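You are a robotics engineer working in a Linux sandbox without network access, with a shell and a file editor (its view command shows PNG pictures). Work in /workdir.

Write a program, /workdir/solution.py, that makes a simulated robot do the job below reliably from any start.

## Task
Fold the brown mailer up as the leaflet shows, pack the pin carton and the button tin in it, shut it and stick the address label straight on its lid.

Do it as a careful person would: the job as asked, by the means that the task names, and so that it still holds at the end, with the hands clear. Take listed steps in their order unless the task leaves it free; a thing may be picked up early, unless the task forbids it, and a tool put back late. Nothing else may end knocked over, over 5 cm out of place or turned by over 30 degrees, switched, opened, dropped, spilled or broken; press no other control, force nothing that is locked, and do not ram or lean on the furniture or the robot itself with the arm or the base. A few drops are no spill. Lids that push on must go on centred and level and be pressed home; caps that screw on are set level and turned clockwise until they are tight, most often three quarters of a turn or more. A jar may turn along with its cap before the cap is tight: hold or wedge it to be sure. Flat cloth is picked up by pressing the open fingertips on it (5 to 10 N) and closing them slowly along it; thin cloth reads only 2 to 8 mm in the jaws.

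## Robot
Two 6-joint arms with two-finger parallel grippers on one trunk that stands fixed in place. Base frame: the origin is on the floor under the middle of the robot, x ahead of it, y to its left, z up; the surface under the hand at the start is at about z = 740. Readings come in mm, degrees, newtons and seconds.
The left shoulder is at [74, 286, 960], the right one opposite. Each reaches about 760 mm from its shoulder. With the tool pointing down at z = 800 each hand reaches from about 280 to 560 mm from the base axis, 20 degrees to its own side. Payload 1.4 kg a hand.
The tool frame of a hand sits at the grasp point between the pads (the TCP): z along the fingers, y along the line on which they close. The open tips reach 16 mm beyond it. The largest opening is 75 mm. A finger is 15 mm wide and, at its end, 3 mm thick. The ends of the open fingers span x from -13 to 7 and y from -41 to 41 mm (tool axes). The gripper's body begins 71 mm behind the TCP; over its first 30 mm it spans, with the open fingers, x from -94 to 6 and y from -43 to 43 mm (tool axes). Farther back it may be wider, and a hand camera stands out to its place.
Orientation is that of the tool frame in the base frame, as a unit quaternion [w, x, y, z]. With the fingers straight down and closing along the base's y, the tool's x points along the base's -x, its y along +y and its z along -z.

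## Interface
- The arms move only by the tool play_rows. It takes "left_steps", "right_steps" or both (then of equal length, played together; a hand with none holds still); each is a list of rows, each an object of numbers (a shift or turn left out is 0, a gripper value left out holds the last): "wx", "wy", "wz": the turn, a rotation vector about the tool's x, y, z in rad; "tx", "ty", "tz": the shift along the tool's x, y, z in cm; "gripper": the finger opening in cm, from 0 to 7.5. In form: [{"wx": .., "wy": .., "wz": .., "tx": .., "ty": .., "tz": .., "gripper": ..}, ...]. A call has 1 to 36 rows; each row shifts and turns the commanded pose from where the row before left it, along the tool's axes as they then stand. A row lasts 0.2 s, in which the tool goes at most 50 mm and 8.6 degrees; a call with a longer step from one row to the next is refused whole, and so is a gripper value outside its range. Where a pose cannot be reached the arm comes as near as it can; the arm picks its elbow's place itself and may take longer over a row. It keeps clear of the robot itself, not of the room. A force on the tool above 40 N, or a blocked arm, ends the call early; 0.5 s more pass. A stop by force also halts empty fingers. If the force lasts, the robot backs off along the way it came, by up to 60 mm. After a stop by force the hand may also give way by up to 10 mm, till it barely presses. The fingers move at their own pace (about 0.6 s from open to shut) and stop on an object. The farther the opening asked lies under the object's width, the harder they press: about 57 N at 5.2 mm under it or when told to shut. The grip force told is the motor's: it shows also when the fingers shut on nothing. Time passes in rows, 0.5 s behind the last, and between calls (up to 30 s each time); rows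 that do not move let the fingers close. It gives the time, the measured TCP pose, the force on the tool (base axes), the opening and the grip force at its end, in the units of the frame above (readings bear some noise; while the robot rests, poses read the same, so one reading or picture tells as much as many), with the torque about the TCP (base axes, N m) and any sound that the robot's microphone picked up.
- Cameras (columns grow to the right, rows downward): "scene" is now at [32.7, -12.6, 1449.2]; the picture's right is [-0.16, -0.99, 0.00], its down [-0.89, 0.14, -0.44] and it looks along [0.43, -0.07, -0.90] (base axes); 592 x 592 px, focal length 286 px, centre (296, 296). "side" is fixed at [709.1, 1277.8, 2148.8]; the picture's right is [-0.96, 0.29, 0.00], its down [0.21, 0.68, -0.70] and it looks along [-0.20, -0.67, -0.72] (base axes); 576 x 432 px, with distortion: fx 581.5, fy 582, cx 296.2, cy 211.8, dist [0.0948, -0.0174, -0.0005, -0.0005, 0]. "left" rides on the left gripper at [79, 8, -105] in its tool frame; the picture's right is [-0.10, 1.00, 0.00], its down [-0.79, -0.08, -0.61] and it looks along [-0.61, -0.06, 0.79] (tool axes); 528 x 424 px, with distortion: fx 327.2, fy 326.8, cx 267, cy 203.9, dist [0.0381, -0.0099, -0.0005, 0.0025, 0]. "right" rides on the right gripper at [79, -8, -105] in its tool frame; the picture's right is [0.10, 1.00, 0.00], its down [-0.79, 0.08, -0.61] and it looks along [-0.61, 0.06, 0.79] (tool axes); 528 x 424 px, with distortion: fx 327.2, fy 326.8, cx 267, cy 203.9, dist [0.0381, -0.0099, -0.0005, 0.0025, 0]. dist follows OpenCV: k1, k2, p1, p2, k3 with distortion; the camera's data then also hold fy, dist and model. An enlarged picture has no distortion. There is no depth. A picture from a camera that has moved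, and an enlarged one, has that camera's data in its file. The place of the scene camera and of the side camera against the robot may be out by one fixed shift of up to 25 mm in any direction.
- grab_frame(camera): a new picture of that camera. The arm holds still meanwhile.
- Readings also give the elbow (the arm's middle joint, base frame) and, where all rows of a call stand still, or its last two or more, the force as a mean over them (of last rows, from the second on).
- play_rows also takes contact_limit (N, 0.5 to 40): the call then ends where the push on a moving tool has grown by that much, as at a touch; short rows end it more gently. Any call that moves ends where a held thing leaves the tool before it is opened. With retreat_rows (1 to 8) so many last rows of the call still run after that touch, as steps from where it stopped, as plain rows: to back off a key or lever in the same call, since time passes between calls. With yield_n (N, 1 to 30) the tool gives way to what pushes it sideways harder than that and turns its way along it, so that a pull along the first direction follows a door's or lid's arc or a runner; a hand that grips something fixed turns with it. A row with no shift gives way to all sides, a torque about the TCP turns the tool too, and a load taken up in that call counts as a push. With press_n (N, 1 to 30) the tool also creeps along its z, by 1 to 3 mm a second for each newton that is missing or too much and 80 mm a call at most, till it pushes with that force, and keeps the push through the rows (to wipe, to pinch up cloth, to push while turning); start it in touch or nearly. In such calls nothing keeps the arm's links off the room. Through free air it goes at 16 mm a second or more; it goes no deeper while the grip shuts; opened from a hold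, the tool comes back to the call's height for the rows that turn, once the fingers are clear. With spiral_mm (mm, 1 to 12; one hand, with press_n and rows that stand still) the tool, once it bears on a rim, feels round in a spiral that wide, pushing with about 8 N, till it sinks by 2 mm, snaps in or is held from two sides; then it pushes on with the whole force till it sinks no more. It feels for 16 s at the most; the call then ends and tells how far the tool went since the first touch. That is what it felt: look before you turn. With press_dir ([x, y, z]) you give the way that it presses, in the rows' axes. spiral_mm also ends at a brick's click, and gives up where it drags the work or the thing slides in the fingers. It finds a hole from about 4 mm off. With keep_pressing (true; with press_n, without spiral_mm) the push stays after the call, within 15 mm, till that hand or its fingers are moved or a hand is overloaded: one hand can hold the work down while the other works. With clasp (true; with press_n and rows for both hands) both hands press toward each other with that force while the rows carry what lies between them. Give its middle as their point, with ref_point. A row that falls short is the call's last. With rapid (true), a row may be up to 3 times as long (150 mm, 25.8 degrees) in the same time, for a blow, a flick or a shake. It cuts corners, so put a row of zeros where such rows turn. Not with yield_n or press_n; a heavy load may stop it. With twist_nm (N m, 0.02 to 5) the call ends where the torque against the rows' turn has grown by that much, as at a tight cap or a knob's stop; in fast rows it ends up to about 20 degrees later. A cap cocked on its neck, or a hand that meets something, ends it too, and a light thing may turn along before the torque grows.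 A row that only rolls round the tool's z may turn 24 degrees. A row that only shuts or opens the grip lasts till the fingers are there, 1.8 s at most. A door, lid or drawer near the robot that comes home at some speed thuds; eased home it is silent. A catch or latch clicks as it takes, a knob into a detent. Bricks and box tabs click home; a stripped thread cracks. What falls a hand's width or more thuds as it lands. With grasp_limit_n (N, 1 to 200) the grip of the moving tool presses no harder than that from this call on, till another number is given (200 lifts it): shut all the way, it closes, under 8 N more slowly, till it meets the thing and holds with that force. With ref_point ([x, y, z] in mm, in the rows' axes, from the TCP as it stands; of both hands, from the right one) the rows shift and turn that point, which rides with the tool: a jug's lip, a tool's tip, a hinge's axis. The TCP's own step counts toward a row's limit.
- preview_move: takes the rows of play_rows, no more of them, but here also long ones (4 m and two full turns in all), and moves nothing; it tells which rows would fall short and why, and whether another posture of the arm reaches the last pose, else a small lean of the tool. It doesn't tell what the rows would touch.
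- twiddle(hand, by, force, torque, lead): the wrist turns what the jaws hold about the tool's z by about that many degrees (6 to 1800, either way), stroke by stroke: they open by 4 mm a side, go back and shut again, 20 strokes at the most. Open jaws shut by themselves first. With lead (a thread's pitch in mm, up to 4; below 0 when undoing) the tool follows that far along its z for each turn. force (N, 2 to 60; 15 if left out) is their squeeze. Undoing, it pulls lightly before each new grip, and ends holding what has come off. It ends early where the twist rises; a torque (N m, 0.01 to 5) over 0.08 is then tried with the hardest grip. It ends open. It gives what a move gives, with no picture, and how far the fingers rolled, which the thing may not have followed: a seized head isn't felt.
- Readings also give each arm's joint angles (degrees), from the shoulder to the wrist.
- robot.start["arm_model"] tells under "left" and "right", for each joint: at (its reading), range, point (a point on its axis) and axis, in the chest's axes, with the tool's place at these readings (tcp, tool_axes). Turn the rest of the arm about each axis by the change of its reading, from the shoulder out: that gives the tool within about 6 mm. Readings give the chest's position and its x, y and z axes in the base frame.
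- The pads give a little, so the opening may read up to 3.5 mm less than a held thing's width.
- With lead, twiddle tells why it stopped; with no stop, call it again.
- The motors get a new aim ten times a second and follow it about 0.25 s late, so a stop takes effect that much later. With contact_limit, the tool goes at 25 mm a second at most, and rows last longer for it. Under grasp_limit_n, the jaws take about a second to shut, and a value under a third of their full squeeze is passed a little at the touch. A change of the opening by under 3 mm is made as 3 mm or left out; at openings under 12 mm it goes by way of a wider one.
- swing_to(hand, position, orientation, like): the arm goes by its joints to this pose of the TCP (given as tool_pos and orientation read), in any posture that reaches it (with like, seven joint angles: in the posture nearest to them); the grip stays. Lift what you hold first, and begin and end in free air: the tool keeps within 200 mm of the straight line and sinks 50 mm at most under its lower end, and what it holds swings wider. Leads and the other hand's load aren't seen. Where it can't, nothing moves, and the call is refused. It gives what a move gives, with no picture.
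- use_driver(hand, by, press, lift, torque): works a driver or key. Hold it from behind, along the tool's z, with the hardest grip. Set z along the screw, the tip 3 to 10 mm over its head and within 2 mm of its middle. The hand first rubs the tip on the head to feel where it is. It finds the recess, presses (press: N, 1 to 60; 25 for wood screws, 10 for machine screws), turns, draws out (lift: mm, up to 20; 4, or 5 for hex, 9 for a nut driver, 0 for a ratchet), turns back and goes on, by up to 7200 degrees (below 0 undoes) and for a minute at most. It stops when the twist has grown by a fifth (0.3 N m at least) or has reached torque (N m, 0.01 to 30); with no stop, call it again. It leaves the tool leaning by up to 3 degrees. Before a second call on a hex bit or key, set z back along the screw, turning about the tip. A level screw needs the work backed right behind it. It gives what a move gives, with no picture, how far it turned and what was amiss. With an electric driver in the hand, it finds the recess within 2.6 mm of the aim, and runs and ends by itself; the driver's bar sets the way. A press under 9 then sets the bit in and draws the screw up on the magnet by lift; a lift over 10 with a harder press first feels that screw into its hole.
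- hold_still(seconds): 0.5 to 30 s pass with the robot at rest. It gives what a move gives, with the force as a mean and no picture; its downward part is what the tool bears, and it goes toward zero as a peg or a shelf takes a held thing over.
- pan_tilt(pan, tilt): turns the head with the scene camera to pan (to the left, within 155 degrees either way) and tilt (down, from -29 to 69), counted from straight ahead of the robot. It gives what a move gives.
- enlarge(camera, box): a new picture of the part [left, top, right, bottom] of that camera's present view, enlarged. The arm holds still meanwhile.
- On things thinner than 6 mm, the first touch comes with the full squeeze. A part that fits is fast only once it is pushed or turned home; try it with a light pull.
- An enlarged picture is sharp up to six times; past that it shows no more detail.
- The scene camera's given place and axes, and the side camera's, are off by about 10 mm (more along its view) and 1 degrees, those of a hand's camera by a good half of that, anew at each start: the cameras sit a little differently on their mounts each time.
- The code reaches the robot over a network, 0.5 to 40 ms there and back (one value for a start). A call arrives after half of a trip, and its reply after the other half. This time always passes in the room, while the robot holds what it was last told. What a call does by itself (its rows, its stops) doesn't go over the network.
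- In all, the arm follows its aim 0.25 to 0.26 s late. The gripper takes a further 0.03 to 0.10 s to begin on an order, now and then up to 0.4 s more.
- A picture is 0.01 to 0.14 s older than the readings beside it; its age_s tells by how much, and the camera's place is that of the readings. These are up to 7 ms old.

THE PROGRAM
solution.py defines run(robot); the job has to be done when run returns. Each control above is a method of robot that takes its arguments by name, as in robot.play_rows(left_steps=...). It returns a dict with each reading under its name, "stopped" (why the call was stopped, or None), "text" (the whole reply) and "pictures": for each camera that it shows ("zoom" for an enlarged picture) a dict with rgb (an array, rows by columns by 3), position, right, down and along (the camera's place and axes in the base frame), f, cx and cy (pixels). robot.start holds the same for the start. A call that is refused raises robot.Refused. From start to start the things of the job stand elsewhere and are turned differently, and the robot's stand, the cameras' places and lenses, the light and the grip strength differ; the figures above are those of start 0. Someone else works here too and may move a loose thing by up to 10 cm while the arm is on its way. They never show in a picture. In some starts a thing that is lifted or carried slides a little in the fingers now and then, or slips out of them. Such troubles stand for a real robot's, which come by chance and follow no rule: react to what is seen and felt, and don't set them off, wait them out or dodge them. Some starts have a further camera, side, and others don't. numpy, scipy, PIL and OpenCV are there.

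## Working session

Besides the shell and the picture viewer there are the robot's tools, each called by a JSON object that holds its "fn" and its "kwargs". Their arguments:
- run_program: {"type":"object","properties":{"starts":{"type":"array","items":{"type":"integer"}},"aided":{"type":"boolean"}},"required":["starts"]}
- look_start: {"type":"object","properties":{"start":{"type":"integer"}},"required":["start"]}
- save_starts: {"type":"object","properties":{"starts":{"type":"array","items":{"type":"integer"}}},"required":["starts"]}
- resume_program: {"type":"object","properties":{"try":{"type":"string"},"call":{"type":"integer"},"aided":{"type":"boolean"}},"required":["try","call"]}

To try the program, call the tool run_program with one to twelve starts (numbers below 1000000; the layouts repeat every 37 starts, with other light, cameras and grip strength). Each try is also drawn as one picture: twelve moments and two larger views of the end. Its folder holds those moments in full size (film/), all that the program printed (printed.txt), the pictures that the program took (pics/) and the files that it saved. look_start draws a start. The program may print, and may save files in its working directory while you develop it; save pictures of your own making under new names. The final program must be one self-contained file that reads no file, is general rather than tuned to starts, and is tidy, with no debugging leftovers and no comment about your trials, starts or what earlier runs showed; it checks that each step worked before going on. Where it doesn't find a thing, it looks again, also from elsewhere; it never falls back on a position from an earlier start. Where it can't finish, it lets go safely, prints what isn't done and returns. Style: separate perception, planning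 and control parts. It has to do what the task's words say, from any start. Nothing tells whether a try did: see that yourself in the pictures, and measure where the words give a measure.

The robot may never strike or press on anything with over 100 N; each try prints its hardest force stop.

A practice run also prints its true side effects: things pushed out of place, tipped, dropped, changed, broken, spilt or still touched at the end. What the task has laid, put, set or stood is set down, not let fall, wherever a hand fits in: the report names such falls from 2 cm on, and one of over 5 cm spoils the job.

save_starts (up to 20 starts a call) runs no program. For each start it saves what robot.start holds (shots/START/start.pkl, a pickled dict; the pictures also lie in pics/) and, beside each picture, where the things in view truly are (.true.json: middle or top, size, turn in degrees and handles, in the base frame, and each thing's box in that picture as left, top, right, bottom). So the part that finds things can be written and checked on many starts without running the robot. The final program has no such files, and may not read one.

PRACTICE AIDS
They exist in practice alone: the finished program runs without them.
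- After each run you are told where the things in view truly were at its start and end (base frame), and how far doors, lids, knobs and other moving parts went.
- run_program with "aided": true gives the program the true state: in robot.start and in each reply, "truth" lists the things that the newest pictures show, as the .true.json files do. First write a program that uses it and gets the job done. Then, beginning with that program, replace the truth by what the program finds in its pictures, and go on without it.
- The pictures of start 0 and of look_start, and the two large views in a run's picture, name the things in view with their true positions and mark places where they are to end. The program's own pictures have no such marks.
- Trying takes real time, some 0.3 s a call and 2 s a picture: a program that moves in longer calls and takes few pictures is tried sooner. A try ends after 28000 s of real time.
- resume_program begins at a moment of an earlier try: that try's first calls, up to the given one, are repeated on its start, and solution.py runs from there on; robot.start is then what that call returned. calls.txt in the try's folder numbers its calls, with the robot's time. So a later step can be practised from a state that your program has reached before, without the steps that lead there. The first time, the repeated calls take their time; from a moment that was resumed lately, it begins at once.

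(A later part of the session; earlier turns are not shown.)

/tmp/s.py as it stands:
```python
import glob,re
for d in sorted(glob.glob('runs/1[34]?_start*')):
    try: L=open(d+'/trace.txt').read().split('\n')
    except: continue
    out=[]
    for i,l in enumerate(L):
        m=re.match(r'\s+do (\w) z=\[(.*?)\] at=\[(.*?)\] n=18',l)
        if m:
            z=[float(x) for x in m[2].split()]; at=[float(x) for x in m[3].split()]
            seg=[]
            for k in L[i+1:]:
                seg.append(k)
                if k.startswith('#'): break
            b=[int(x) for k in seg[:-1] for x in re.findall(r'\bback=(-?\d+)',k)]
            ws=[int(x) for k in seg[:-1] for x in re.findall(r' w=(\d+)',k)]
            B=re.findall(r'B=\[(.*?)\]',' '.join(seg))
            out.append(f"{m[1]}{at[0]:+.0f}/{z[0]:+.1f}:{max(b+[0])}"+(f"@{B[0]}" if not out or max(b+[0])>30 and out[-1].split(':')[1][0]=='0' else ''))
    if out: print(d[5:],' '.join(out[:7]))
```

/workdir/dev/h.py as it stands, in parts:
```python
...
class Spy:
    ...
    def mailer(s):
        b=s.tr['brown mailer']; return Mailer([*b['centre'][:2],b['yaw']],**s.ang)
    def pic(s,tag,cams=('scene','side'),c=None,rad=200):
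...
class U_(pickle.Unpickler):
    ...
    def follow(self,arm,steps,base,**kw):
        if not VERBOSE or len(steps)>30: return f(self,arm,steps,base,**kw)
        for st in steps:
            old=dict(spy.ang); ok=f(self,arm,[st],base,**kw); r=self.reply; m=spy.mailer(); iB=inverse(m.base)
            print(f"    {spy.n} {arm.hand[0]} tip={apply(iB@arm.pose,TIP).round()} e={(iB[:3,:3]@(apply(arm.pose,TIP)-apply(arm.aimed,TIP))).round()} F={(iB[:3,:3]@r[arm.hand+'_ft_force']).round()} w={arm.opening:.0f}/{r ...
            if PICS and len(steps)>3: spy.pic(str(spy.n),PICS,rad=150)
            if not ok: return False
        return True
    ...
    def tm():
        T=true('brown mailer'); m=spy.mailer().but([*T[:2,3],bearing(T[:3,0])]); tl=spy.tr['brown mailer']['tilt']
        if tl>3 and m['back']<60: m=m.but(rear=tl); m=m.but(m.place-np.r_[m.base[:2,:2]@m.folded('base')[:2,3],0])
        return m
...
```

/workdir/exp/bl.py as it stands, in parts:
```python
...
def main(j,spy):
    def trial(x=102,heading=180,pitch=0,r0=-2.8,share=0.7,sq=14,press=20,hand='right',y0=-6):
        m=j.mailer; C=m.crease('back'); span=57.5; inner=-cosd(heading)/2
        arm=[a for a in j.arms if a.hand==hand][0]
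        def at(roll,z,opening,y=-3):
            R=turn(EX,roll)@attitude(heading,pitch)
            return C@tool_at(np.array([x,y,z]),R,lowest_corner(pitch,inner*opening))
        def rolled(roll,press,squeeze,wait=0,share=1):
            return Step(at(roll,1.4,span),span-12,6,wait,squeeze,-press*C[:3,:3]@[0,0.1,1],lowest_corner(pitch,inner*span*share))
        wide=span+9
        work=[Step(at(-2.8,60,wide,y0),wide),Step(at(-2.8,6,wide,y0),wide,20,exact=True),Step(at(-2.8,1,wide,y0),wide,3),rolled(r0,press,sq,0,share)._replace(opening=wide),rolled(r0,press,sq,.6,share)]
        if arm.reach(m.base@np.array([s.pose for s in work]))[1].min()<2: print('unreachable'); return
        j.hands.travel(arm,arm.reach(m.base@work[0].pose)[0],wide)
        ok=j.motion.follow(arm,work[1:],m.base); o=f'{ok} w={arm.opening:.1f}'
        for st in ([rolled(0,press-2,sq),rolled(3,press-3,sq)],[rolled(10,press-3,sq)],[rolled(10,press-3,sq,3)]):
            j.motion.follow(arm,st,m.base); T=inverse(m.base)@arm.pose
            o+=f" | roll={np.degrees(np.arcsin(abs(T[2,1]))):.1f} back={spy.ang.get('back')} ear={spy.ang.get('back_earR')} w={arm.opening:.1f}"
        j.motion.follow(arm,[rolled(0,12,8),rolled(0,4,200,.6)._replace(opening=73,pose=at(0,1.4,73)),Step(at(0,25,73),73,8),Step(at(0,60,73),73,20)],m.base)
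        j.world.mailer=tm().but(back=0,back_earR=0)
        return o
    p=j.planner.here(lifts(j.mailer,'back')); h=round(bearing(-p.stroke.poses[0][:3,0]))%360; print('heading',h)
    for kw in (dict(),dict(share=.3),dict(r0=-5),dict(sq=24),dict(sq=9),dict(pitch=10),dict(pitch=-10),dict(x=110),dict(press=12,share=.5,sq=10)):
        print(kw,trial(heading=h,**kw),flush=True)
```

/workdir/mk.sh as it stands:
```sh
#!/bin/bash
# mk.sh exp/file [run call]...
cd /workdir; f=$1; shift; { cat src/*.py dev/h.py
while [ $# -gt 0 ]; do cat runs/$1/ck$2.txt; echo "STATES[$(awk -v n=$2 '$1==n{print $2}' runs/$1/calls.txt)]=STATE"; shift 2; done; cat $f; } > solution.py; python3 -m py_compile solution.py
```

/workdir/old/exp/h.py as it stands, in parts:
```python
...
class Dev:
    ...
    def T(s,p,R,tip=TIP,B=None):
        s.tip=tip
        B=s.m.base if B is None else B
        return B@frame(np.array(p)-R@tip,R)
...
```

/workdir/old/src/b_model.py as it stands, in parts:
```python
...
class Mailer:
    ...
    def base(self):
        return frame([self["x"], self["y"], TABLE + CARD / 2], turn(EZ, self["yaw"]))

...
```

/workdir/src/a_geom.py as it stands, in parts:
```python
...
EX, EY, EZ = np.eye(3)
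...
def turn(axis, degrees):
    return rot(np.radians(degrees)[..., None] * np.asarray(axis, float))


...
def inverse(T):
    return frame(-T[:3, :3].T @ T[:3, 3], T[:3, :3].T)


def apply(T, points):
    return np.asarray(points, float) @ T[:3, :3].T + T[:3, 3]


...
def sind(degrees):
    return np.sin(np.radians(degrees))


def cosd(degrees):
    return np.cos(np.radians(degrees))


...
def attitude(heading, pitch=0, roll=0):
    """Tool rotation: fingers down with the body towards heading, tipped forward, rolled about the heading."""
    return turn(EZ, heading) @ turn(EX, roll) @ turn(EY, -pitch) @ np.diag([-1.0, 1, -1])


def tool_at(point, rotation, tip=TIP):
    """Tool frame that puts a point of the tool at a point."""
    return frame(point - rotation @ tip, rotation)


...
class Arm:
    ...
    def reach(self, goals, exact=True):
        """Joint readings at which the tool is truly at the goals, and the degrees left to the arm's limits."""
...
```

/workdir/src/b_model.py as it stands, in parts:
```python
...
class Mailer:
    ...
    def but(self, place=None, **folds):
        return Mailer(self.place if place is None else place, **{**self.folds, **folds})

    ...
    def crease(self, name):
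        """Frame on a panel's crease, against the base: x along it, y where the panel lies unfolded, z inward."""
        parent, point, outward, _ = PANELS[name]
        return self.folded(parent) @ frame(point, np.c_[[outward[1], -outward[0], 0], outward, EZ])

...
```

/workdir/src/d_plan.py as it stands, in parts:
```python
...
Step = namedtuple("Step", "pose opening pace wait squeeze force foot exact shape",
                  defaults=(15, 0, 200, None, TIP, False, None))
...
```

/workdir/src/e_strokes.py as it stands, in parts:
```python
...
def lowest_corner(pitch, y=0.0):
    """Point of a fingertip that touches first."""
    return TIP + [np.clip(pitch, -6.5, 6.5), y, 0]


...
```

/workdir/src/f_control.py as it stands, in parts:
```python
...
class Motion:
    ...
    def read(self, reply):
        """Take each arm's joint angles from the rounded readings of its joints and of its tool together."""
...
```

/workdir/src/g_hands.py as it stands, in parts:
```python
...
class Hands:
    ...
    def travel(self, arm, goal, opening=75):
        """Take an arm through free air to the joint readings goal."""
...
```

{"fn": "resume_program", "kwargs": {"try": "143_start50", "call": 131, "aided": true}}

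```text
start 50: the program ran to its end; ended at 589 s after 99 calls; force stops 0; side effects: none; picture: runs/144_start50/film.png
truly, at the start (base frame, mm): brown mailer middle [267.0, 110.0, 741.0], turned -70.0 degrees; pin carton middle [402.0, 407.0, 748.0], turned -98.0 degrees; brown mailer inside top [271.0, 111.0, 743.0], turned -70.0 degrees; button tin middle [505.0, 366.0, 748.0], turned -120.0 degrees; address label middle [431.0, -155.0, 815.0], turned -101.0 degrees; brown mailer right outer wall middle [310.0, -5.0, 741.0], turned to -0.0 degrees (shut 90.0, open 0.0); brown mailer right front ear middle [230.0, -25.0, 741.0], turned to -0.0 degrees (shut 90.0, open 0.0); brown mailer right wall top middle [321.0, -36.0, 741.0], turned to 0.0 degrees (shut 90.0, open 0.0); brown mailer left back ear middle [305.0, 244.0, 741.0], turned to 0.0 degrees (shut 90.0, open 0.0); brown mailer left lid wing middle [386.0, 263.0, 741.0], turned to 0.0 degrees (shut 90.0, open 0.0); brown mailer right inner wall middle [332.0, -66.0, 741.0], turned to 0.0 degrees (shut 90.0, open 0.0); brown mailer right back ear middle [383.0, 31.0, 741.0], turned to 0.0 degrees (shut 90.0, open 0.0); brown mailer front wall middle [190.0, 81.0, 741.0], turned to 0.0 degrees (shut 90.0, open 0.0); brown mailer left wall top middle [214.0, 255.0, 741.0], turned to 0.0 degrees (shut 90.0, open 0.0); brown mailer left inner wall middle [203.0, 285.0, 741.0], turned to 0.0 degrees (shut 90.0, open 0.0); brown mailer left outer wall middle [225.0, 225.0, 741.0], turned to -0.0 degrees (shut 90.0, open 0.0)
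truly, at the end (base frame, mm): brown mailer middle [393.0, 69.0, 742.0], turned -95.0 degrees; pin carton middle [402.0, 407.0, 748.0], turned -98.0 degrees; brown mailer inside top [397.0, 69.0, 743.0], turned -95.0 degrees; button tin middle [505.0, 366.0, 748.0], turned -120.0 degrees; address label middle [431.0, -155.0, 815.0], turned -101.0 degrees; brown mailer right back ear middle [464.0, -51.0, 743.0], turned to 4.6 degrees (shut 90.0, open 0.0); brown mailer right lid wing middle [548.0, -49.0, 742.0], turned to 0.1 degrees (shut 90.0, open 0.0); brown mailer right outer wall middle [382.0, -53.0, 742.0], turned to 0.0 degrees (shut 90.0, open 0.0); brown mailer right wall top middle [379.0, -85.0, 742.0], turned to 0.3 degrees (shut 90.0, open 0.0); brown mailer back wall middle [476.0, 61.0, 742.0], turned to -0.0 degrees (shut 90.0, open 0.0); label feeder middle [471.0, -162.0, 777.0], turned -101.0 degrees; brown mailer right inner wall middle [376.0, -117.0, 742.0], turned to 0.3 degrees (shut 90.0, open 0.0); brown mailer lid middle [557.0, 54.0, 742.0], turned to 0.2 degrees (shut 90.0, open 0.0); brown mailer right front ear middle [301.0, -36.0, 742.0], turned to 1.1 degrees (shut 90.0, open 0.0); brown mailer tuck flap middle [634.0, 47.0, 742.0], turned to -0.7 degrees (shut 90.0, open 0.0); brown mailer front wall middle [311.0, 77.0, 742.0], turned to 0.2 degrees (shut 90.0, open 0.0)
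truly, parts that move: brown mailer right outer wall turns from 90 (shut) to 0 (open) degrees: -0 at the start, -1.4 to 0.5 on the way, 0 at the end; brown mailer right front ear turns from 90 (shut) to 0 (open) degrees: -0 at the start, -0 to 1.3 on the way, 1.1 at the end; brown mailer right wall top turns from 90 (shut) to 0 (open) degrees: 0 at the start, -0.1 to 0.4 on the way, 0.3 at the end; brown mailer left back ear turns from 90 (shut) to 0 (open) degrees: 0 at the start, 0 to 0 on the way, 0 at the end; brown mailer left lid wing turns from 90 (shut) to 0 (open) degrees: 0 at the start, 0 to 0 on the way, 0 at the end; brown mailer right inner wall turns from 90 (shut) to 0 (open) degrees: 0 at the start, 0 to 0.3 on the way, 0.3 at the end; brown mailer right back ear turns from 90 (shut) to 0 (open) degrees: 0 at the start, -0.5 to 19.2 on the way, 4.6 at the end; brown mailer front wall turns from 90 (shut) to 0 (open) degrees: 0 at the start, 0 to 0.2 on the way, 0.2 at the end
heading 180
{} True w=60.9 | roll=2.3 back=4.5 ear=7.6 w=60.9 | roll=8.3 back=0.4 ear=-0.0 w=48.3 | roll=8.2 back=0.4 ear=-0.0 w=44.8
{'share': 0.3} True w=59.8 | roll=2.1 back=4.9 ear=5.3 w=59.8 | roll=8.3 back=0.6 ear=0.6 w=47.2 | roll=8.3 back=0.6 ear=0.6 w=47.2
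{'r0': -5} True w=51.1 | roll=3.5 back=5.0 ear=-0.3 w=51.1 | roll=9.8 back=0.0 ear=1.7 w=44.4 | roll=10.0 back=0.0 ear=1.8 w=44.4
{'sq': 24} True w=64.4 | roll=1.4 back=0.0 ear=0.5 w=47.9 | roll=7.6 back=0.0 ear=0.7 w=44.4 | roll=7.7 back=0.0 ear=0.7 w=44.4
{'sq': 9} True w=62.6 | roll=2.3 back=5.7 ear=3.2 w=62.6 | roll=8.2 back=0.4 ear=0.4 w=47.2 | roll=8.2 back=0.4 ear=0.4 w=47.2
{'pitch': 10} True w=60.5 | roll=1.4 back=0.0 ear=0.0 w=45.1 | roll=7.9 back=0.0 ear=0.0 w=45.1 | roll=8.0 back=0.0 ear=0.0 w=45.1
unreachable
{'pitch': -10} None
{'x': 110} True w=58.4 | roll=2.2 back=3.0 ear=9.9 w=58.4 | roll=8.9 back=7.4 ear=19.2 w=58.1 | roll=8.9 back=7.4 ear=19.2 w=58.1
{'press': 12, 'share': 0.5, 'sq': 10} True w=59.1 | roll=2.4 back=4.5 ear=10.6 w=59.1 | roll=8.6 back=1.0 ear=7.2 w=46.9 | roll=8.6 back=1.0 ear=7.2 w=46.9
real 339 cpu 2
```

```bash
cd /workdir && python3 - <<'E'
s=open('exp/bl.py').read()
s=s.replace("y0=-6):","y0=-6,full=0):")
s=s.replace("for st in ([rolled(0,press-2,sq),rolled(3,press-3,sq)],[rolled(10,press-3,sq)],[rolled(10,press-3,sq,3)]):","for st in [[rolled(0,press-2,sq),rolled(3,press-3,sq),rolled(12,press-3,sq)]]+full*[[rolled(28,17,sq)],[rolled(48,17,8)],[rolled(68,16,8,4)]]:")
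s=s[:s.index("    for kw in")]+"""    for kw in (dict(x=105),dict(x=107),dict(x=107,pitch=10),dict(x=113),dict(x=109,full=1)):
        print(kw,trial(heading=h,**kw),flush=True)
"""
s=s.replace("        j.motion.follow(arm,[rolled(0,12,8)","        if full: return o\n        j.motion.follow(arm,[rolled(0,12,8)")
open('exp/bl.py','w').write(s)
E
./mk.sh exp/bl.py 143_start50 131
```

```text
(no output)
```

{"fn": "resume_program", "kwargs": {"try": "143_start50", "call": 131, "aided": true}}

```text
start 50: the program ran to its end; ended at 466 s after 55 calls; force stops 0; side effects: pc box right side is still touched; picture: runs/145_start50/film.png
truly, at the start (base frame, mm): brown mailer middle [267.0, 110.0, 741.0], turned -70.0 degrees; pin carton middle [402.0, 407.0, 748.0], turned -98.0 degrees; brown mailer inside top [271.0, 111.0, 743.0], turned -70.0 degrees; button tin middle [505.0, 366.0, 748.0], turned -120.0 degrees; address label middle [431.0, -155.0, 815.0], turned -101.0 degrees; brown mailer right outer wall middle [310.0, -5.0, 741.0], turned to -0.0 degrees (shut 90.0, open 0.0); brown mailer right front ear middle [230.0, -25.0, 741.0], turned to -0.0 degrees (shut 90.0, open 0.0); brown mailer right wall top middle [321.0, -36.0, 741.0], turned to 0.0 degrees (shut 90.0, open 0.0); brown mailer left back ear middle [305.0, 244.0, 741.0], turned to 0.0 degrees (shut 90.0, open 0.0); brown mailer left lid wing middle [386.0, 263.0, 741.0], turned to 0.0 degrees (shut 90.0, open 0.0); brown mailer right inner wall middle [332.0, -66.0, 741.0], turned to 0.0 degrees (shut 90.0, open 0.0); brown mailer right back ear middle [383.0, 31.0, 741.0], turned to 0.0 degrees (shut 90.0, open 0.0); brown mailer front wall middle [190.0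, 81.0, 741.0], turned to 0.0 degrees (shut 90.0, open 0.0); brown mailer left wall top middle [214.0, 255.0, 741.0], turned to 0.0 degrees (shut 90.0, open 0.0); brown mailer left inner wall middle [203.0, 285.0, 741.0], turned to 0.0 degrees (shut 90.0, open 0.0); brown mailer left outer wall middle [225.0, 225.0, 741.0], turned to -0.0 degrees (shut 90.0, open 0.0)
truly, at the end (base frame, mm): brown mailer middle [381.0, 75.0, 742.0], turned -95.0 degrees; pin carton middle [402.0, 407.0, 748.0], turned -98.0 degrees; brown mailer inside top [385.0, 75.0, 743.0], turned -95.0 degrees; button tin middle [505.0, 366.0, 748.0], turned -120.0 degrees; address label middle [431.0, -155.0, 815.0], turned -101.0 degrees; brown mailer right back ear middle [452.0, -45.0, 744.0], turned to 5.6 degrees (shut 90.0, open 0.0); brown mailer right outer wall middle [370.0, -47.0, 741.0], turned to -0.0 degrees (shut 90.0, open 0.0); brown mailer right wall top middle [367.0, -79.0, 742.0], turned to 0.2 degrees (shut 90.0, open 0.0); brown mailer right inner wall middle [364.0, -111.0, 742.0], turned to 0.1 degrees (shut 90.0, open 0.0); brown mailer back wall middle [464.0, 67.0, 742.0], turned to 0.4 degrees (shut 90.0, open 0.0); brown mailer right front ear middle [290.0, -31.0, 742.0], turned to 0.1 degrees (shut 90.0, open 0.0); brown mailer right lid wing middle [536.0, -43.0, 742.0], turned to -0.1 degrees (shut 90.0, open 0.0); label feeder middle [471.0, -162.0, 777.0], turned -101.0 degrees; brown mailer lid middle [545.0, 60.0, 742.0], turned to -0.3 degrees (shut 90.0, open 0.0); brown mailer front wall middle [299.0, 83.0, 742.0], turned to 0.1 degrees (shut 90.0, open 0.0); brown mailer left back ear middle [473.0, 181.0, 742.0], turned to 0.0 degrees (shut 90.0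, open 0.0)
truly, parts that move: brown mailer right outer wall turns from 90 (shut) to 0 (open) degrees: -0 at the start, -0 to 0.1 on the way, -0 at the end; brown mailer right front ear turns from 90 (shut) to 0 (open) degrees: -0 at the start, -0 to 0.1 on the way, 0.1 at the end; brown mailer right wall top turns from 90 (shut) to 0 (open) degrees: 0 at the start, -0.1 to 0.2 on the way, 0.2 at the end; brown mailer left back ear turns from 90 (shut) to 0 (open) degrees: 0 at the start, 0 to 0 on the way, 0 at the end; brown mailer left lid wing turns from 90 (shut) to 0 (open) degrees: 0 at the start, 0 to 0 on the way, 0 at the end; brown mailer right inner wall turns from 90 (shut) to 0 (open) degrees: 0 at the start, 0 to 0.1 on the way, 0.1 at the end; brown mailer right back ear turns from 90 (shut) to 0 (open) degrees: 0 at the start, 0 to 20.7 on the way, 5.6 at the end; brown mailer front wall turns from 90 (shut) to 0 (open) degrees: 0 at the start, 0 to 0.1 on the way, 0.1 at the end
heading 180
{'x': 105} True w=60.5 | roll=9.7 back=0.4 ear=1.2 w=44.8
{'x': 107} True w=59.1 | roll=10.2 back=0.3 ear=3.9 w=45.8
{'x': 107, 'pitch': 10} True w=55.6 | roll=11.1 back=7.6 ear=20.7 w=55.3
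{'x': 113} True w=59.5 | roll=11.2 back=13.2 ear=13.4 w=58.8
{'x': 109, 'full': 1} True w=59.8 | roll=10.1 back=0.4 ear=5.6 w=47.2 | roll=25.5 back=0.4 ear=5.6 w=46.5 | roll=45.2 back=0.4 ear=5.6 w=46.2 | roll=66.3 back=0.4 ear=5.6 w=46.2
real 172 cpu 2
```

```bash
cd /workdir && python3 - <<'E'
s=open('exp/bl.py').read()
s=s[:s.index("    for kw in")]+"""    for kw in (dict(x=116),dict(x=119),dict(x=99),dict(x=113,full=1)):
        print(kw,trial(heading=h,**kw),flush=True)
    spy.pic('a',('scene','side','right'),c=apply(j.mailer.base,[110,80,20]),rad=70)
"""
open('exp/bl.py','w').write(s)
E
./mk.sh exp/bl.py 143_start50 131
```

```text
(no output)
```

{"fn": "resume_program", "kwargs": {"try": "143_start50", "call": 131, "aided": true}}

```text
start 50: the program ran to its end; ended at 422 s after 44 calls; force stops 0; side effects: pc box right side is still touched; picture: runs/146_start50/film.png
truly, at the start (base frame, mm): brown mailer middle [267.0, 110.0, 741.0], turned -70.0 degrees; pin carton middle [402.0, 407.0, 748.0], turned -98.0 degrees; brown mailer inside top [271.0, 111.0, 743.0], turned -70.0 degrees; button tin middle [505.0, 366.0, 748.0], turned -120.0 degrees; address label middle [431.0, -155.0, 815.0], turned -101.0 degrees; brown mailer right outer wall middle [310.0, -5.0, 741.0], turned to -0.0 degrees (shut 90.0, open 0.0); brown mailer right front ear middle [230.0, -25.0, 741.0], turned to -0.0 degrees (shut 90.0, open 0.0); brown mailer right wall top middle [321.0, -36.0, 741.0], turned to 0.0 degrees (shut 90.0, open 0.0); brown mailer left back ear middle [305.0, 244.0, 741.0], turned to 0.0 degrees (shut 90.0, open 0.0); brown mailer left lid wing middle [386.0, 263.0, 741.0], turned to 0.0 degrees (shut 90.0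, open 0.0); brown mailer right inner wall middle [332.0, -66.0, 741.0], turned to 0.0 degrees (shut 90.0, open 0.0); brown mailer right back ear middle [383.0, 31.0, 741.0], turned to 0.0 degrees (shut 90.0, open 0.0); brown mailer front wall middle [190.0, 81.0, 741.0], turned to 0.0 degrees (shut 90.0, open 0.0); brown mailer left wall top middle [214.0, 255.0, 741.0], turned to 0.0 degrees (shut 90.0, open 0.0); brown mailer left inner wall middle [203.0, 285.0, 741.0], turned to 0.0 degrees (shut 90.0, open 0.0); brown mailer left outer wall middle [225.0, 225.0, 741.0], turned to -0.0 degrees (shut 90.0, open 0.0)
truly, at the end (base frame, mm): brown mailer middle [376.0, 80.0, 742.0], turned -98.0 degrees; pin carton middle [402.0, 407.0, 748.0], turned -98.0 degrees; brown mailer inside top [380.0, 79.0, 743.0], turned -98.0 degrees; button tin middle [505.0, 366.0, 748.0], turned -120.0 degrees; address label middle [431.0, -155.0, 815.0], turned -101.0 degrees; brown mailer right back ear middle [441.0, -44.0, 745.0], turned to 9.6 degrees (shut 90.0, open 0.0); brown mailer right outer wall middle [359.0, -42.0, 741.0], turned to -0.0 degrees (shut 90.0, open 0.0); brown mailer right wall top middle [355.0, -74.0, 742.0], turned to 0.4 degrees (shut 90.0, open 0.0); brown mailer right inner wall middle [350.0, -105.0, 742.0], turned to 0.1 degrees (shut 90.0, open 0.0); brown mailer back wall middle [459.0, 68.0, 741.0], turned to 0.0 degrees (shut 90.0, open 0.0); brown mailer right lid wing middle [525.0, -46.0, 742.0], turned to 0.0 degrees (shut 90.0, open 0.0); brown mailer right front ear middle [280.0, -21.0, 742.0], turned to 0.2 degrees (shut 90.0, open 0.0); label feeder middle [471.0, -162.0, 777.0], turned -101.0 degrees; brown mailer lid middle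 [539.0, 57.0, 742.0], turned to 0.4 degrees (shut 90.0, open 0.0); brown mailer front wall middle [295.0, 91.0, 742.0], turned to 0.1 degrees (shut 90.0, open 0.0); brown mailer tuck flap middle [616.0, 46.0, 742.0], turned to -0.7 degrees (shut 90.0, open 0.0)
truly, parts that move: brown mailer right outer wall turns from 90 (shut) to 0 (open) degrees: -0 at the start, -0 to -0 on the way, -0 at the end; brown mailer right front ear turns from 90 (shut) to 0 (open) degrees: -0 at the start, -0 to 0.2 on the way, 0.2 at the end; brown mailer right wall top turns from 90 (shut) to 0 (open) degrees: 0 at the start, -0.1 to 0.4 on the way, 0.4 at the end; brown mailer left back ear turns from 90 (shut) to 0 (open) degrees: 0 at the start, 0 to 0 on the way, 0 at the end; brown mailer left lid wing turns from 90 (shut) to 0 (open) degrees: 0 at the start, 0 to 0 on the way, 0 at the end; brown mailer right inner wall turns from 90 (shut) to 0 (open) degrees: 0 at the start, 0 to 0.1 on the way, 0.1 at the end; brown mailer right back ear turns from 90 (shut) to 0 (open) degrees: 0 at the start, 0 to 24.7 on the way, 9.6 at the end; brown mailer front wall turns from 90 (shut) to 0 (open) degrees: 0 at the start, 0 to 0.1 on the way, 0.1 at the end
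heading 180
{'x': 116} True w=60.5 | roll=10.8 back=7.0 ear=19.2 w=60.5
{'x': 119} False w=66.8 | roll=10.7 back=7.9 ear=18.5 w=56.3
{'x': 99} True w=57.0 | roll=10.9 back=14.5 ear=9.6 w=56.7
{'x': 113, 'full': 1} True w=58.8 | roll=10.9 back=7.9 ear=24.7 w=58.4 | roll=25.5 back=0.0 ear=9.6 w=44.4 | roll=45.6 back=0.0 ear=9.6 w=44.1 | roll=66.1 back=0.0 ear=9.6 w=44.1
real 128 cpu 2
```

```bash
cd /workdir && python3 - <<'E'
s=open('exp/bl.py').read()
s=s.replace("full=0):","full=0,yaw=0,wait=.6):").replace("attitude(heading,pitch)\n","attitude(heading+yaw,pitch)\n").replace("np.array([x,y,z])","np.array([x+60*sind(yaw),y,z])").replace("sq,.6,share)","sq,wait,share)")
s=s.replace("w={arm.opening:.1f}\"","w={arm.opening:.1f}/{j.motion.reply[hand+'_finger_force']}\"")
s=s[:s.index("    for kw in")]+"""    for kw in (dict(sq=6,wait=2,share=.8),dict(yaw=-3.5),dict(yaw=-3.5,sq=8,wait=1.5),dict(x=99),dict(x=99,yaw=-3.5,sq=8,wait=1.5),dict(x=99,yaw=-7,sq=8,wait=1.5)):
        print(kw,trial(heading=h,**kw),flush=True)
"""
open('exp/bl.py','w').write(s)
E
./mk.sh exp/bl.py 143_start50 131; sed -i 's/n=18/n=14/; s/\\bback=/\\bfront=/' /tmp/s.py; python3 /tmp/s.py | cut -c1-110
```

```text
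140_start32 l-61/+0.2:10@403 28 -52 l+36/+0.3:70 l-64/+0.3:105
140_start35 l-64/+0.3:54@411 -6 -68 l-64/+0.3:93 l+20/+0.4:86
140_start36 l-64/+0.3:30@399 11 -60 l-61/+0.2:65 l-34/+0.3:102
140_start37 l-64/+0.3:52@379 -157 -70 l-64/+0.3:76 l-64/+0.3:103
140_start38 l-64/+0.3:6@407 9 -80 l-64/+0.3:51 l-64/+0.3:68 l-65/+0.0:92
140_start40 r+64/-0.3:31@450 -6 -121 r+64/-0.3:62 r+64/-0.3:89
140_start45 l-61/+0.2:52@363 -30 -70 l-61/+0.2:78
140_start53 l-65/+0.0:33@366 104 -82 l-61/+0.2:63 l-61/+0.2:92 r+157/-0.7:0 l-90/+0.0:0
140_start59 r+64/-0.3:52@419 50 -112 r+64/-0.3:76 r+64/-0.3:104
140_start68 l-64/+0.3:56@485 -17 -53 l-64/+0.3:80 l-157/+0.7:0 l+3/+0.6:84@514 57 -100
140_start71 r+64/-0.3:52@373 -69 -108 r+64/-0.3:77
143_start39 r+64/-0.3:63@407 157 -128 r+64/-0.3:106 r+157/-0.7:0
143_start42 r+31/-0.2:9@350 -24 -109 r+65/+0.0:60 r+61/-0.2:82
143_start43 r+34/-0.3:60@367 61 -109 r+34/-0.3:88
143_start44 r+64/-0.3:36@475 74 -115 r+64/-0.3:52 r+64/-0.3:71 r+64/-0.3:95 l-90/+0.0:0
143_start46 l-36/-0.3:11@344 132 -170 l-36/-0.3:65 l-39/-0.2:92 r+121/-0.2:0 l+0/+0.0:85@341 137 -170
143_start47 r+34/-0.3:60@378 -40 -122 r-36/-0.3:96
143_start48 l-34/+0.3:62@396 43 -62 l-61/+0.2:83
143_start49 l-64/+0.3:39@425 41 -93 l-64/+0.3:53 l-64/+0.3:61 l-64/+0.3:90
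143_start74 l-64/+0.3:8@376 -163 -70 l-64/+0.3:61 l-64/+0.3:0 r+65/+0.0:88@375 -162 -71
143_start78 r+64/-0.3:10@369 -39 -104 r+34/-0.3:62 r+61/-0.2:95
143_start82 l-64/+0.3:44@406 3 -80 l-61/+0.2:56 l-64/+0.3:85
```

{"fn": "resume_program", "kwargs": {"try": "143_start50", "call": 131, "aided": true}}

```text
start 50: the program ran to its end; ended at 464 s after 50 calls; force stops 0; side effects: none; picture: runs/147_start50/film.png
truly, at the start (base frame, mm): brown mailer middle [267.0, 110.0, 741.0], turned -70.0 degrees; pin carton middle [402.0, 407.0, 748.0], turned -98.0 degrees; brown mailer inside top [271.0, 111.0, 743.0], turned -70.0 degrees; button tin middle [505.0, 366.0, 748.0], turned -120.0 degrees; address label middle [431.0, -155.0, 815.0], turned -101.0 degrees; brown mailer right outer wall middle [310.0, -5.0, 741.0], turned to -0.0 degrees (shut 90.0, open 0.0); brown mailer right front ear middle [230.0, -25.0, 741.0], turned to -0.0 degrees (shut 90.0, open 0.0); brown mailer right wall top middle [321.0, -36.0, 741.0], turned to 0.0 degrees (shut 90.0, open 0.0); brown mailer left back ear middle [305.0, 244.0, 741.0], turned to 0.0 degrees (shut 90.0, open 0.0); brown mailer left lid wing middle [386.0, 263.0, 741.0], turned to 0.0 degrees (shut 90.0, open 0.0); brown mailer right inner wall middle [332.0, -66.0, 741.0], turned to 0.0 degrees (shut 90.0, open 0.0); brown mailer right back ear middle [383.0, 31.0, 741.0], turned to 0.0 degrees (shut 90.0, open 0.0); brown mailer front wall middle [190.0, 81.0, 741.0], turned to 0.0 degrees (shut 90.0, open 0.0); brown mailer left wall top middle [214.0, 255.0, 741.0], turned to 0.0 degrees (shut 90.0, open 0.0); brown mailer left inner wall middle [203.0, 285.0, 741.0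], turned to 0.0 degrees (shut 90.0, open 0.0); brown mailer left outer wall middle [225.0, 225.0, 741.0], turned to -0.0 degrees (shut 90.0, open 0.0)
truly, at the end (base frame, mm): brown mailer middle [394.0, 68.0, 742.0], turned -95.0 degrees; pin carton middle [402.0, 407.0, 748.0], turned -98.0 degrees; brown mailer inside top [397.0, 68.0, 743.0], turned -95.0 degrees; button tin middle [505.0, 366.0, 748.0], turned -120.0 degrees; address label middle [431.0, -155.0, 815.0], turned -101.0 degrees; brown mailer right back ear middle [464.0, -53.0, 743.0], turned to 4.5 degrees (shut 90.0, open 0.0); brown mailer right lid wing middle [548.0, -51.0, 742.0], turned to -0.1 degrees (shut 90.0, open 0.0); brown mailer right outer wall middle [382.0, -54.0, 742.0], turned to 0.0 degrees (shut 90.0, open 0.0); brown mailer back wall middle [476.0, 60.0, 742.0], turned to -0.0 degrees (shut 90.0, open 0.0); brown mailer right wall top middle [379.0, -86.0, 742.0], turned to 0.1 degrees (shut 90.0, open 0.0); label feeder middle [471.0, -162.0, 777.0], turned -101.0 degrees; brown mailer right inner wall middle [376.0, -118.0, 742.0], turned to 0.1 degrees (shut 90.0, open 0.0); brown mailer lid middle [557.0, 52.0, 742.0], turned to 0.2 degrees (shut 90.0, open 0.0); brown mailer right front ear middle [301.0, -37.0, 742.0], turned to 0.0 degrees (shut 90.0, open 0.0); brown mailer tuck flap middle [635.0, 45.0, 742.0], turned to -0.7 degrees (shut 90.0, open 0.0); brown mailer front wall middle [311.0, 76.0, 742.0], turned to -0.0 degrees (shut 90.0, open 0.0)
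truly, parts that move: brown mailer right outer wall turns from 90 (shut) to 0 (open) degrees: -0 at the start, -0 to -0 on the way, 0 at the end; brown mailer right front ear turns from 90 (shut) to 0 (open) degrees: -0 at the start, -0 to 0.1 on the way, 0 at the end; brown mailer right wall top turns from 90 (shut) to 0 (open) degrees: 0 at the start, -0.1 to 0.1 on the way, 0.1 at the end; brown mailer left back ear turns from 90 (shut) to 0 (open) degrees: 0 at the start, 0 to 0 on the way, 0 at the end; brown mailer left lid wing turns from 90 (shut) to 0 (open) degrees: 0 at the start, 0 to 0 on the way, 0 at the end; brown mailer right inner wall turns from 90 (shut) to 0 (open) degrees: 0 at the start, 0 to 0.1 on the way, 0.1 at the end; brown mailer right back ear turns from 90 (shut) to 0 (open) degrees: 0 at the start, 0 to 21.5 on the way, 4.5 at the end; brown mailer front wall turns from 90 (shut) to 0 (open) degrees: 0 at the start, 0 to 0 on the way, -0 at the end
heading 180
{'sq': 6, 'wait': 2, 'share': 0.8} True w=60.5 | roll=10.3 back=0.6 ear=0.5 w=45.5/0.0
{'yaw': -3.5} True w=60.9 | roll=10.8 back=7.5 ear=21.5 w=60.5/14.7
{'yaw': -3.5, 'sq': 8, 'wait': 1.5} True w=59.5 | roll=9.9 back=1.0 ear=6.9 w=44.4/0.0
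{'x': 99} True w=60.9 | roll=10.1 back=0.4 ear=6.5 w=47.2/0.1
{'x': 99, 'yaw': -3.5, 'sq': 8, 'wait': 1.5} True w=56.3 | roll=10.0 back=0.8 ear=6.8 w=44.4/0.1
unreachable
{'x': 99, 'yaw': -7, 'sq': 8, 'wait': 1.5} None
real 176 cpu 2
```

```bash
cd /workdir && python3 - <<'E'
s=open('exp/bl.py').read()
s=s[:s.index("    for kw in")]+"""    for kw in (dict(sq=19,wait=1.5),dict(sq=26,wait=1.5),dict(sq=19,wait=1.5,yaw=-2),dict(x=100,sq=22,wait=1.5,full=1)):
        print(kw,trial(heading=h,**kw),flush=True)
"""
s=s.replace("[[rolled(0,press-2,sq),rolled(3,press-3,sq),rolled(12,press-3,sq)]]","[[rolled(0,press-2,sq),rolled(3,press-3,sq)],[rolled(6,press-3,sq)],[rolled(9,press-3,sq)],[rolled(12,press-3,sq)]]")
open('exp/bl.py','w').write(s)
E
./mk.sh exp/bl.py 143_start50 131
```

```text
(no output)
```

{"fn": "resume_program", "kwargs": {"try": "143_start50", "call": 131, "aided": true}}

```text
start 50: the program ran to its end; ended at 450 s after 51 calls; force stops 0; side effects: pc box right side is still touched; picture: runs/148_start50/film.png
truly, at the start (base frame, mm): brown mailer middle [267.0, 110.0, 741.0], turned -70.0 degrees; pin carton middle [402.0, 407.0, 748.0], turned -98.0 degrees; brown mailer inside top [271.0, 111.0, 743.0], turned -70.0 degrees; button tin middle [505.0, 366.0, 748.0], turned -120.0 degrees; address label middle [431.0, -155.0, 815.0], turned -101.0 degrees; brown mailer right outer wall middle [310.0, -5.0, 741.0], turned to -0.0 degrees (shut 90.0, open 0.0); brown mailer right front ear middle [230.0, -25.0, 741.0], turned to -0.0 degrees (shut 90.0, open 0.0); brown mailer right wall top middle [321.0, -36.0, 741.0], turned to 0.0 degrees (shut 90.0, open 0.0); brown mailer left back ear middle [305.0, 244.0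, 741.0], turned to 0.0 degrees (shut 90.0, open 0.0); brown mailer left lid wing middle [386.0, 263.0, 741.0], turned to 0.0 degrees (shut 90.0, open 0.0); brown mailer right inner wall middle [332.0, -66.0, 741.0], turned to 0.0 degrees (shut 90.0, open 0.0); brown mailer right back ear middle [383.0, 31.0, 741.0], turned to 0.0 degrees (shut 90.0, open 0.0); brown mailer front wall middle [190.0, 81.0, 741.0], turned to 0.0 degrees (shut 90.0, open 0.0); brown mailer left wall top middle [214.0, 255.0, 741.0], turned to 0.0 degrees (shut 90.0, open 0.0); brown mailer left inner wall middle [203.0, 285.0, 741.0], turned to 0.0 degrees (shut 90.0, open 0.0); brown mailer left outer wall middle [225.0, 225.0, 741.0], turned to -0.0 degrees (shut 90.0, open 0.0)
truly, at the end (base frame, mm): brown mailer middle [365.0, 90.0, 742.0], turned -102.0 degrees; pin carton middle [402.0, 407.0, 748.0], turned -98.0 degrees; brown mailer inside top [369.0, 89.0, 743.0], turned -102.0 degrees; button tin middle [505.0, 366.0, 748.0], turned -120.0 degrees; address label middle [431.0, -155.0, 815.0], turned -101.0 degrees; brown mailer right back ear middle [421.0, -38.0, 745.0], turned to 1.2 degrees (shut 90.0, open 0.0); brown mailer right outer wall middle [339.0, -30.0, 741.0], turned to -0.0 degrees (shut 90.0, open 0.0); brown mailer right wall top middle [332.0, -61.0, 742.0], turned to 0.3 degrees (shut 90.0, open 0.0); brown mailer right inner wall middle [326.0, -92.0, 742.0], turned to 0.0 degrees (shut 90.0, open 0.0); brown mailer back wall middle [447.0, 72.0, 745.0], turned to 5.9 degrees (shut 90.0, open 0.0); brown mailer right lid wing middle [504.0, -46.0, 753.0], turned to 0.2 degrees (shut 90.0, open 0.0); brown mailer right front ear middle [261.0, -4.0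, 742.0], turned to 0.3 degrees (shut 90.0, open 0.0); brown mailer lid middle [526.0, 55.0, 753.0], turned to -0.1 degrees (shut 90.0, open 0.0); label feeder middle [471.0, -162.0, 777.0], turned -101.0 degrees; brown mailer front wall middle [285.0, 108.0, 742.0], turned to 0.1 degrees (shut 90.0, open 0.0); brown mailer tuck flap middle [601.0, 39.0, 761.0], turned to -0.0 degrees (shut 90.0, open 0.0)
truly, parts that move: brown mailer right outer wall turns from 90 (shut) to 0 (open) degrees: -0 at the start, -0 to 0.1 on the way, -0 at the end; brown mailer right front ear turns from 90 (shut) to 0 (open) degrees: -0 at the start, -0 to 0.3 on the way, 0.3 at the end; brown mailer right wall top turns from 90 (shut) to 0 (open) degrees: 0 at the start, -0.1 to 0.3 on the way, 0.3 at the end; brown mailer left back ear turns from 90 (shut) to 0 (open) degrees: 0 at the start, 0 to 0 on the way, 0 at the end; brown mailer left lid wing turns from 90 (shut) to 0 (open) degrees: 0 at the start, 0 to 0 on the way, 0 at the end; brown mailer right inner wall turns from 90 (shut) to 0 (open) degrees: 0 at the start, 0 to 0.1 on the way, 0 at the end; brown mailer right back ear turns from 90 (shut) to 0 (open) degrees: 0 at the start, -1.2 to 10.9 on the way, 1.2 at the end; brown mailer front wall turns from 90 (shut) to 0 (open) degrees: 0 at the start, 0 to 0.1 on the way, 0.1 at the end
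heading 180
{'sq': 19, 'wait': 1.5} True w=60.5 | roll=2.5 back=5.0 ear=7.4 w=60.5/14.9 | roll=5.1 back=7.0 ear=10.9 w=60.2/14.9 | roll=7.6 back=0.2 ear=-0.0 w=46.9/0.1 | roll=10.1 back=0.2 ear=-0.0 w=46.9/0.1
{'sq': 26, 'wait': 1.5} True w=50.0 | roll=2.2 back=5.2 ear=-0.5 w=50.0/25.4 | roll=5.1 back=8.2 ear=-0.7 w=50.0/25.8 | roll=8.2 back=11.2 ear=-1.0 w=50.0/24.9 | roll=11.3 back=14.3 ear=-1.2 w=50.0/25.3
{'sq': 19, 'wait': 1.5, 'yaw': -2} True w=58.8 | roll=2.4 back=5.8 ear=0.4 w=58.4/15.8 | roll=5.4 back=9.2 ear=0.7 w=58.4/15.7 | roll=8.4 back=12.0 ear=1.8 w=56.3/14.9 | roll=11.3 back=14.8 ear=3.2 w=56.3/15.2
{'x': 100, 'sq': 22, 'wait': 1.5, 'full': 1} True w=59.8 | roll=2.5 back=6.0 ear=0.6 w=59.5/18.2 | roll=5.9 back=7.5 ear=1.2 w=51.1/19.9 | roll=8.4 back=9.8 ear=0.8 w=51.1/19.5 | roll=11.4 back=12.8 ear=0.6 w=51.1/19.3 | roll=27.2 back=28.7 ear=1.0 w=51.1/19.9 | roll=45.1 back=5.9 ear=1.2 w=44.8/0.1 | roll=65.4 back=5.9 ear=1.2 w=44.4/0.1
real 161 cpu 2
```

```bash
cd /workdir && python3 - <<'E'
s=open('exp/bl.py').read()
s=s[:s.index("    for kw in")]+"""    for kw in (dict(sq=14),dict(sq=27))*3+(dict(sq=14,full=1),):
        print(kw,trial(heading=h,**kw),flush=True)
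"""
s=s.replace("[[rolled(0,press-2,sq),rolled(3,press-3,sq)],[rolled(6,press-3,sq)],[rolled(9,press-3,sq)],[rolled(12,press-3,sq)]]","[[rolled(0,press-2,sq),rolled(2,press-3,sq)],[rolled(2,press-3,27,.4)],[rolled(12,press-3,27)]]")
s=s.replace("[[rolled(28,17,sq)],[rolled(48,17,8)],[rolled(68,16,8,4)]]","[[rolled(28,17,27)],[rolled(48,17,27)],[rolled(68,16,27,4)]]")
open('exp/bl.py','w').write(s)
E
./mk.sh exp/bl.py 143_start50 131
```

```text
(no output)
```

{"fn": "resume_program", "kwargs": {"try": "143_start50", "call": 131, "aided": true}}

```text
start 50: the program ran to its end; ended at 520 s after 80 calls; force stops 2, the hardest at 40 N; side effects: pc box right back ear is still touched; pc box right side is still touched; picture: runs/149_start50/film.png
truly, at the start (base frame, mm): brown mailer middle [267.0, 110.0, 741.0], turned -70.0 degrees; pin carton middle [402.0, 407.0, 748.0], turned -98.0 degrees; brown mailer inside top [271.0, 111.0, 743.0], turned -70.0 degrees; button tin middle [505.0, 366.0, 748.0], turned -120.0 degrees; address label middle [431.0, -155.0, 815.0], turned -101.0 degrees; brown mailer right outer wall middle [310.0, -5.0, 741.0], turned to -0.0 degrees (shut 90.0, open 0.0); brown mailer right front ear middle [230.0, -25.0, 741.0], turned to -0.0 degrees (shut 90.0, open 0.0); brown mailer right wall top middle [321.0, -36.0, 741.0], turned to 0.0 degrees (shut 90.0, open 0.0); brown mailer left back ear middle [305.0, 244.0, 741.0], turned to 0.0 degrees (shut 90.0, open 0.0); brown mailer left lid wing middle [386.0, 263.0, 741.0], turned to 0.0 degrees (shut 90.0, open 0.0); brown mailer right inner wall middle [332.0, -66.0, 741.0], turned to 0.0 degrees (shut 90.0, open 0.0); brown mailer right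 back ear middle [383.0, 31.0, 741.0], turned to 0.0 degrees (shut 90.0, open 0.0); brown mailer front wall middle [190.0, 81.0, 741.0], turned to 0.0 degrees (shut 90.0, open 0.0); brown mailer left wall top middle [214.0, 255.0, 741.0], turned to 0.0 degrees (shut 90.0, open 0.0); brown mailer left inner wall middle [203.0, 285.0, 741.0], turned to 0.0 degrees (shut 90.0, open 0.0); brown mailer left outer wall middle [225.0, 225.0, 741.0], turned to -0.0 degrees (shut 90.0, open 0.0)
truly, at the end (base frame, mm): brown mailer middle [351.0, 101.0, 742.0], turned -105.0 degrees; pin carton middle [402.0, 407.0, 748.0], turned -98.0 degrees; brown mailer inside top [355.0, 100.0, 743.0], turned -105.0 degrees; button tin middle [505.0, 366.0, 748.0], turned -120.0 degrees; address label middle [431.0, -155.0, 815.0], turned -101.0 degrees; brown mailer right back ear middle [386.0, -26.0, 766.0], turned to -2.7 degrees (shut 90.0, open 0.0); brown mailer right outer wall middle [320.0, -18.0, 741.0], turned to 0.1 degrees (shut 90.0, open 0.0); brown mailer right wall top middle [312.0, -49.0, 742.0], turned to 0.9 degrees (shut 90.0, open 0.0); brown mailer right lid wing middle [419.0, -24.0, 844.0], turned to 0.0 degrees (shut 90.0, open 0.0); brown mailer right inner wall middle [304.0, -80.0, 742.0], turned to 0.0 degrees (shut 90.0, open 0.0); brown mailer back wall middle [414.0, 84.0, 768.0], turned to 66.9 degrees (shut 90.0, open 0.0); brown mailer lid middle [445.0, 76.0, 843.0], turned to -0.1 degrees (shut 90.0, open 0.0); brown mailer right front ear middle [243.0, 12.0, 742.0], turned to 0.5 degrees (shut 90.0, open 0.0); brown mailer front wall middle [271.0, 122.0, 742.0], turned to 0.0 degrees (shut 90.0, open 0.0); label feeder middle [471.0, -162.0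, 777.0], turned -101.0 degrees; brown mailer tuck flap middle [475.0, 68.0, 915.0], turned to -0.0 degrees (shut 90.0, open 0.0)
truly, parts that move: brown mailer right outer wall turns from 90 (shut) to 0 (open) degrees: -0 at the start, -0.4 to 0.2 on the way, 0.1 at the end; brown mailer right front ear turns from 90 (shut) to 0 (open) degrees: -0 at the start, -0 to 0.5 on the way, 0.5 at the end; brown mailer right wall top turns from 90 (shut) to 0 (open) degrees: 0 at the start, -0.1 to 0.9 on the way, 0.9 at the end; brown mailer left back ear turns from 90 (shut) to 0 (open) degrees: 0 at the start, 0 to 0 on the way, 0 at the end; brown mailer left lid wing turns from 90 (shut) to 0 (open) degrees: 0 at the start, 0 to 0 on the way, 0 at the end; brown mailer right inner wall turns from 90 (shut) to 0 (open) degrees: 0 at the start, 0 to 0.1 on the way, 0 at the end; brown mailer right back ear turns from 90 (shut) to 0 (open) degrees: 0 at the start, -2.7 to 5.7 on the way, -2.7 at the end; brown mailer front wall turns from 90 (shut) to 0 (open) degrees: 0 at the start, 0 to 0.1 on the way, 0 at the end
heading 180
{'sq': 14} True w=60.5 | roll=1.4 back=3.9 ear=5.7 w=60.2/11.9 | roll=1.8 back=0.9 ear=1.0 w=45.8/0.1 | roll=11.0 back=0.9 ear=1.0 w=45.5/0.1
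{'sq': 27} True w=50.0 | roll=1.7 back=4.8 ear=-0.4 w=50.0/21.8 | roll=1.7 back=4.9 ear=-0.4 w=50.0/21.5 | roll=11.3 back=14.3 ear=-1.2 w=50.0/21.1
{'sq': 14} True w=60.5 | roll=1.4 back=4.8 ear=0.6 w=60.2/13.6 | roll=2.3 back=4.7 ear=-0.4 w=49.7/21.0 | roll=11.5 back=13.9 ear=-1.2 w=49.7/22.0
{'sq': 27} False w=54.2 | roll=1.6 back=0.0 ear=-0.0 w=45.8/0.1 | roll=1.7 back=0.0 ear=-0.0 w=45.8/0.0 | roll=11.1 back=0.0 ear=-0.0 w=45.5/0.1
{'sq': 14} True w=61.2 | roll=1.4 back=4.5 ear=2.2 w=60.9/15.4 | roll=1.2 back=0.0 ear=1.3 w=46.2/0.1 | roll=10.5 back=0.0 ear=1.3 w=45.8/0.0
{'sq': 27} False w=51.4 | roll=1.7 back=0.0 ear=-0.0 w=45.5/0.0 | roll=1.8 back=0.0 ear=-0.0 w=45.5/0.1 | roll=11.6 back=0.0 ear=-0.0 w=45.5/0.0
{'sq': 14, 'full': 1} True w=61.2 | roll=1.1 back=4.2 ear=1.3 w=61.2/9.3 | roll=1.8 back=3.1 ear=0.1 w=50.8/25.3 | roll=11.0 back=12.2 ear=-0.8 w=50.4/24.5 | roll=26.9 back=28.0 ear=-2.0 w=50.4/24.3 | roll=46.6 back=47.4 ear=-1.8 w=50.4/23.8 | roll=66.5 back=66.9 ear=-2.7 w=50.4/24.1
real 228 cpu 2
```

```bash
cd /workdir && cat > exp/bl.py <<'E'
QUIET=True
def main(j,spy):
    def trial(x=102,heading=180,pitch=0,share=0.7,sq=22,press=16,hand='right',wide=60,full=0):
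        m=j.mailer; C=m.crease('back'); span=52; inner=-cosd(heading)/2
        arm=[a for a in j.arms if a.hand==hand][0]
        def at(roll,z):
            return C@tool_at(np.array([x,3,z]),turn(EX,roll)@attitude(heading,pitch),lowest_corner(pitch,inner*span))
        def rolled(roll,press,squeeze,wait=0,share=1):
            return Step(at(roll,1.4),span-9,6,wait,squeeze,-press*C[:3,:3]@[0,0,1],lowest_corner(pitch,inner*span*share))
        work=[Step(at(-2.8,60),wide),Step(at(-2.8,6),wide,20,exact=True),Step(at(-2.8,1),wide,3),rolled(-2.8,press,sq,0,share)._replace(opening=wide),rolled(-2.8,press,sq,.6,share)]
        if arm.reach(m.base@np.array([s.pose for s in work]))[1].min()<2: print('unreachable'); return
        j.hands.travel(arm,arm.reach(m.base@work[0].pose)[0],wide)
        ok=j.motion.follow(arm,work[1:],m.base); o=f'{ok} w={arm.opening:.1f}'
        for st in [[rolled(0,press-2,sq),rolled(3,press-3,sq),rolled(12,press-3,sq)]]+full*[[rolled(68,press-3,sq,4)]]:
            j.motion.follow(arm,st,m.base); T=inverse(m.base)@arm.pose
            o+=f" | roll={np.degrees(np.arcsin(abs(T[2,1]))):.1f} back={spy.ang.get('back')} ear={spy.ang.get('back_earR')} w={arm.opening:.1f}/{j.motion.reply[hand+'_finger_force']}"
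        if full: return o
        j.motion.follow(arm,[rolled(0,10,8),rolled(0,4,200,.6)._replace(opening=64),Step(at(0,25),64,8),Step(at(0,60),wide,20)],m.base)
        j.world.mailer=tm().but(back=0,back_earR=0)
        return o
    for kw in (dict(),dict(press=12,sq=20),dict(press=9,sq=20,share=.5))*2+(dict(pitch=10,press=14,full=1),):
        print(kw,trial(**kw),flush=True)
E
./mk.sh exp/bl.py 143_start50 131
```

```text
(no output)
```

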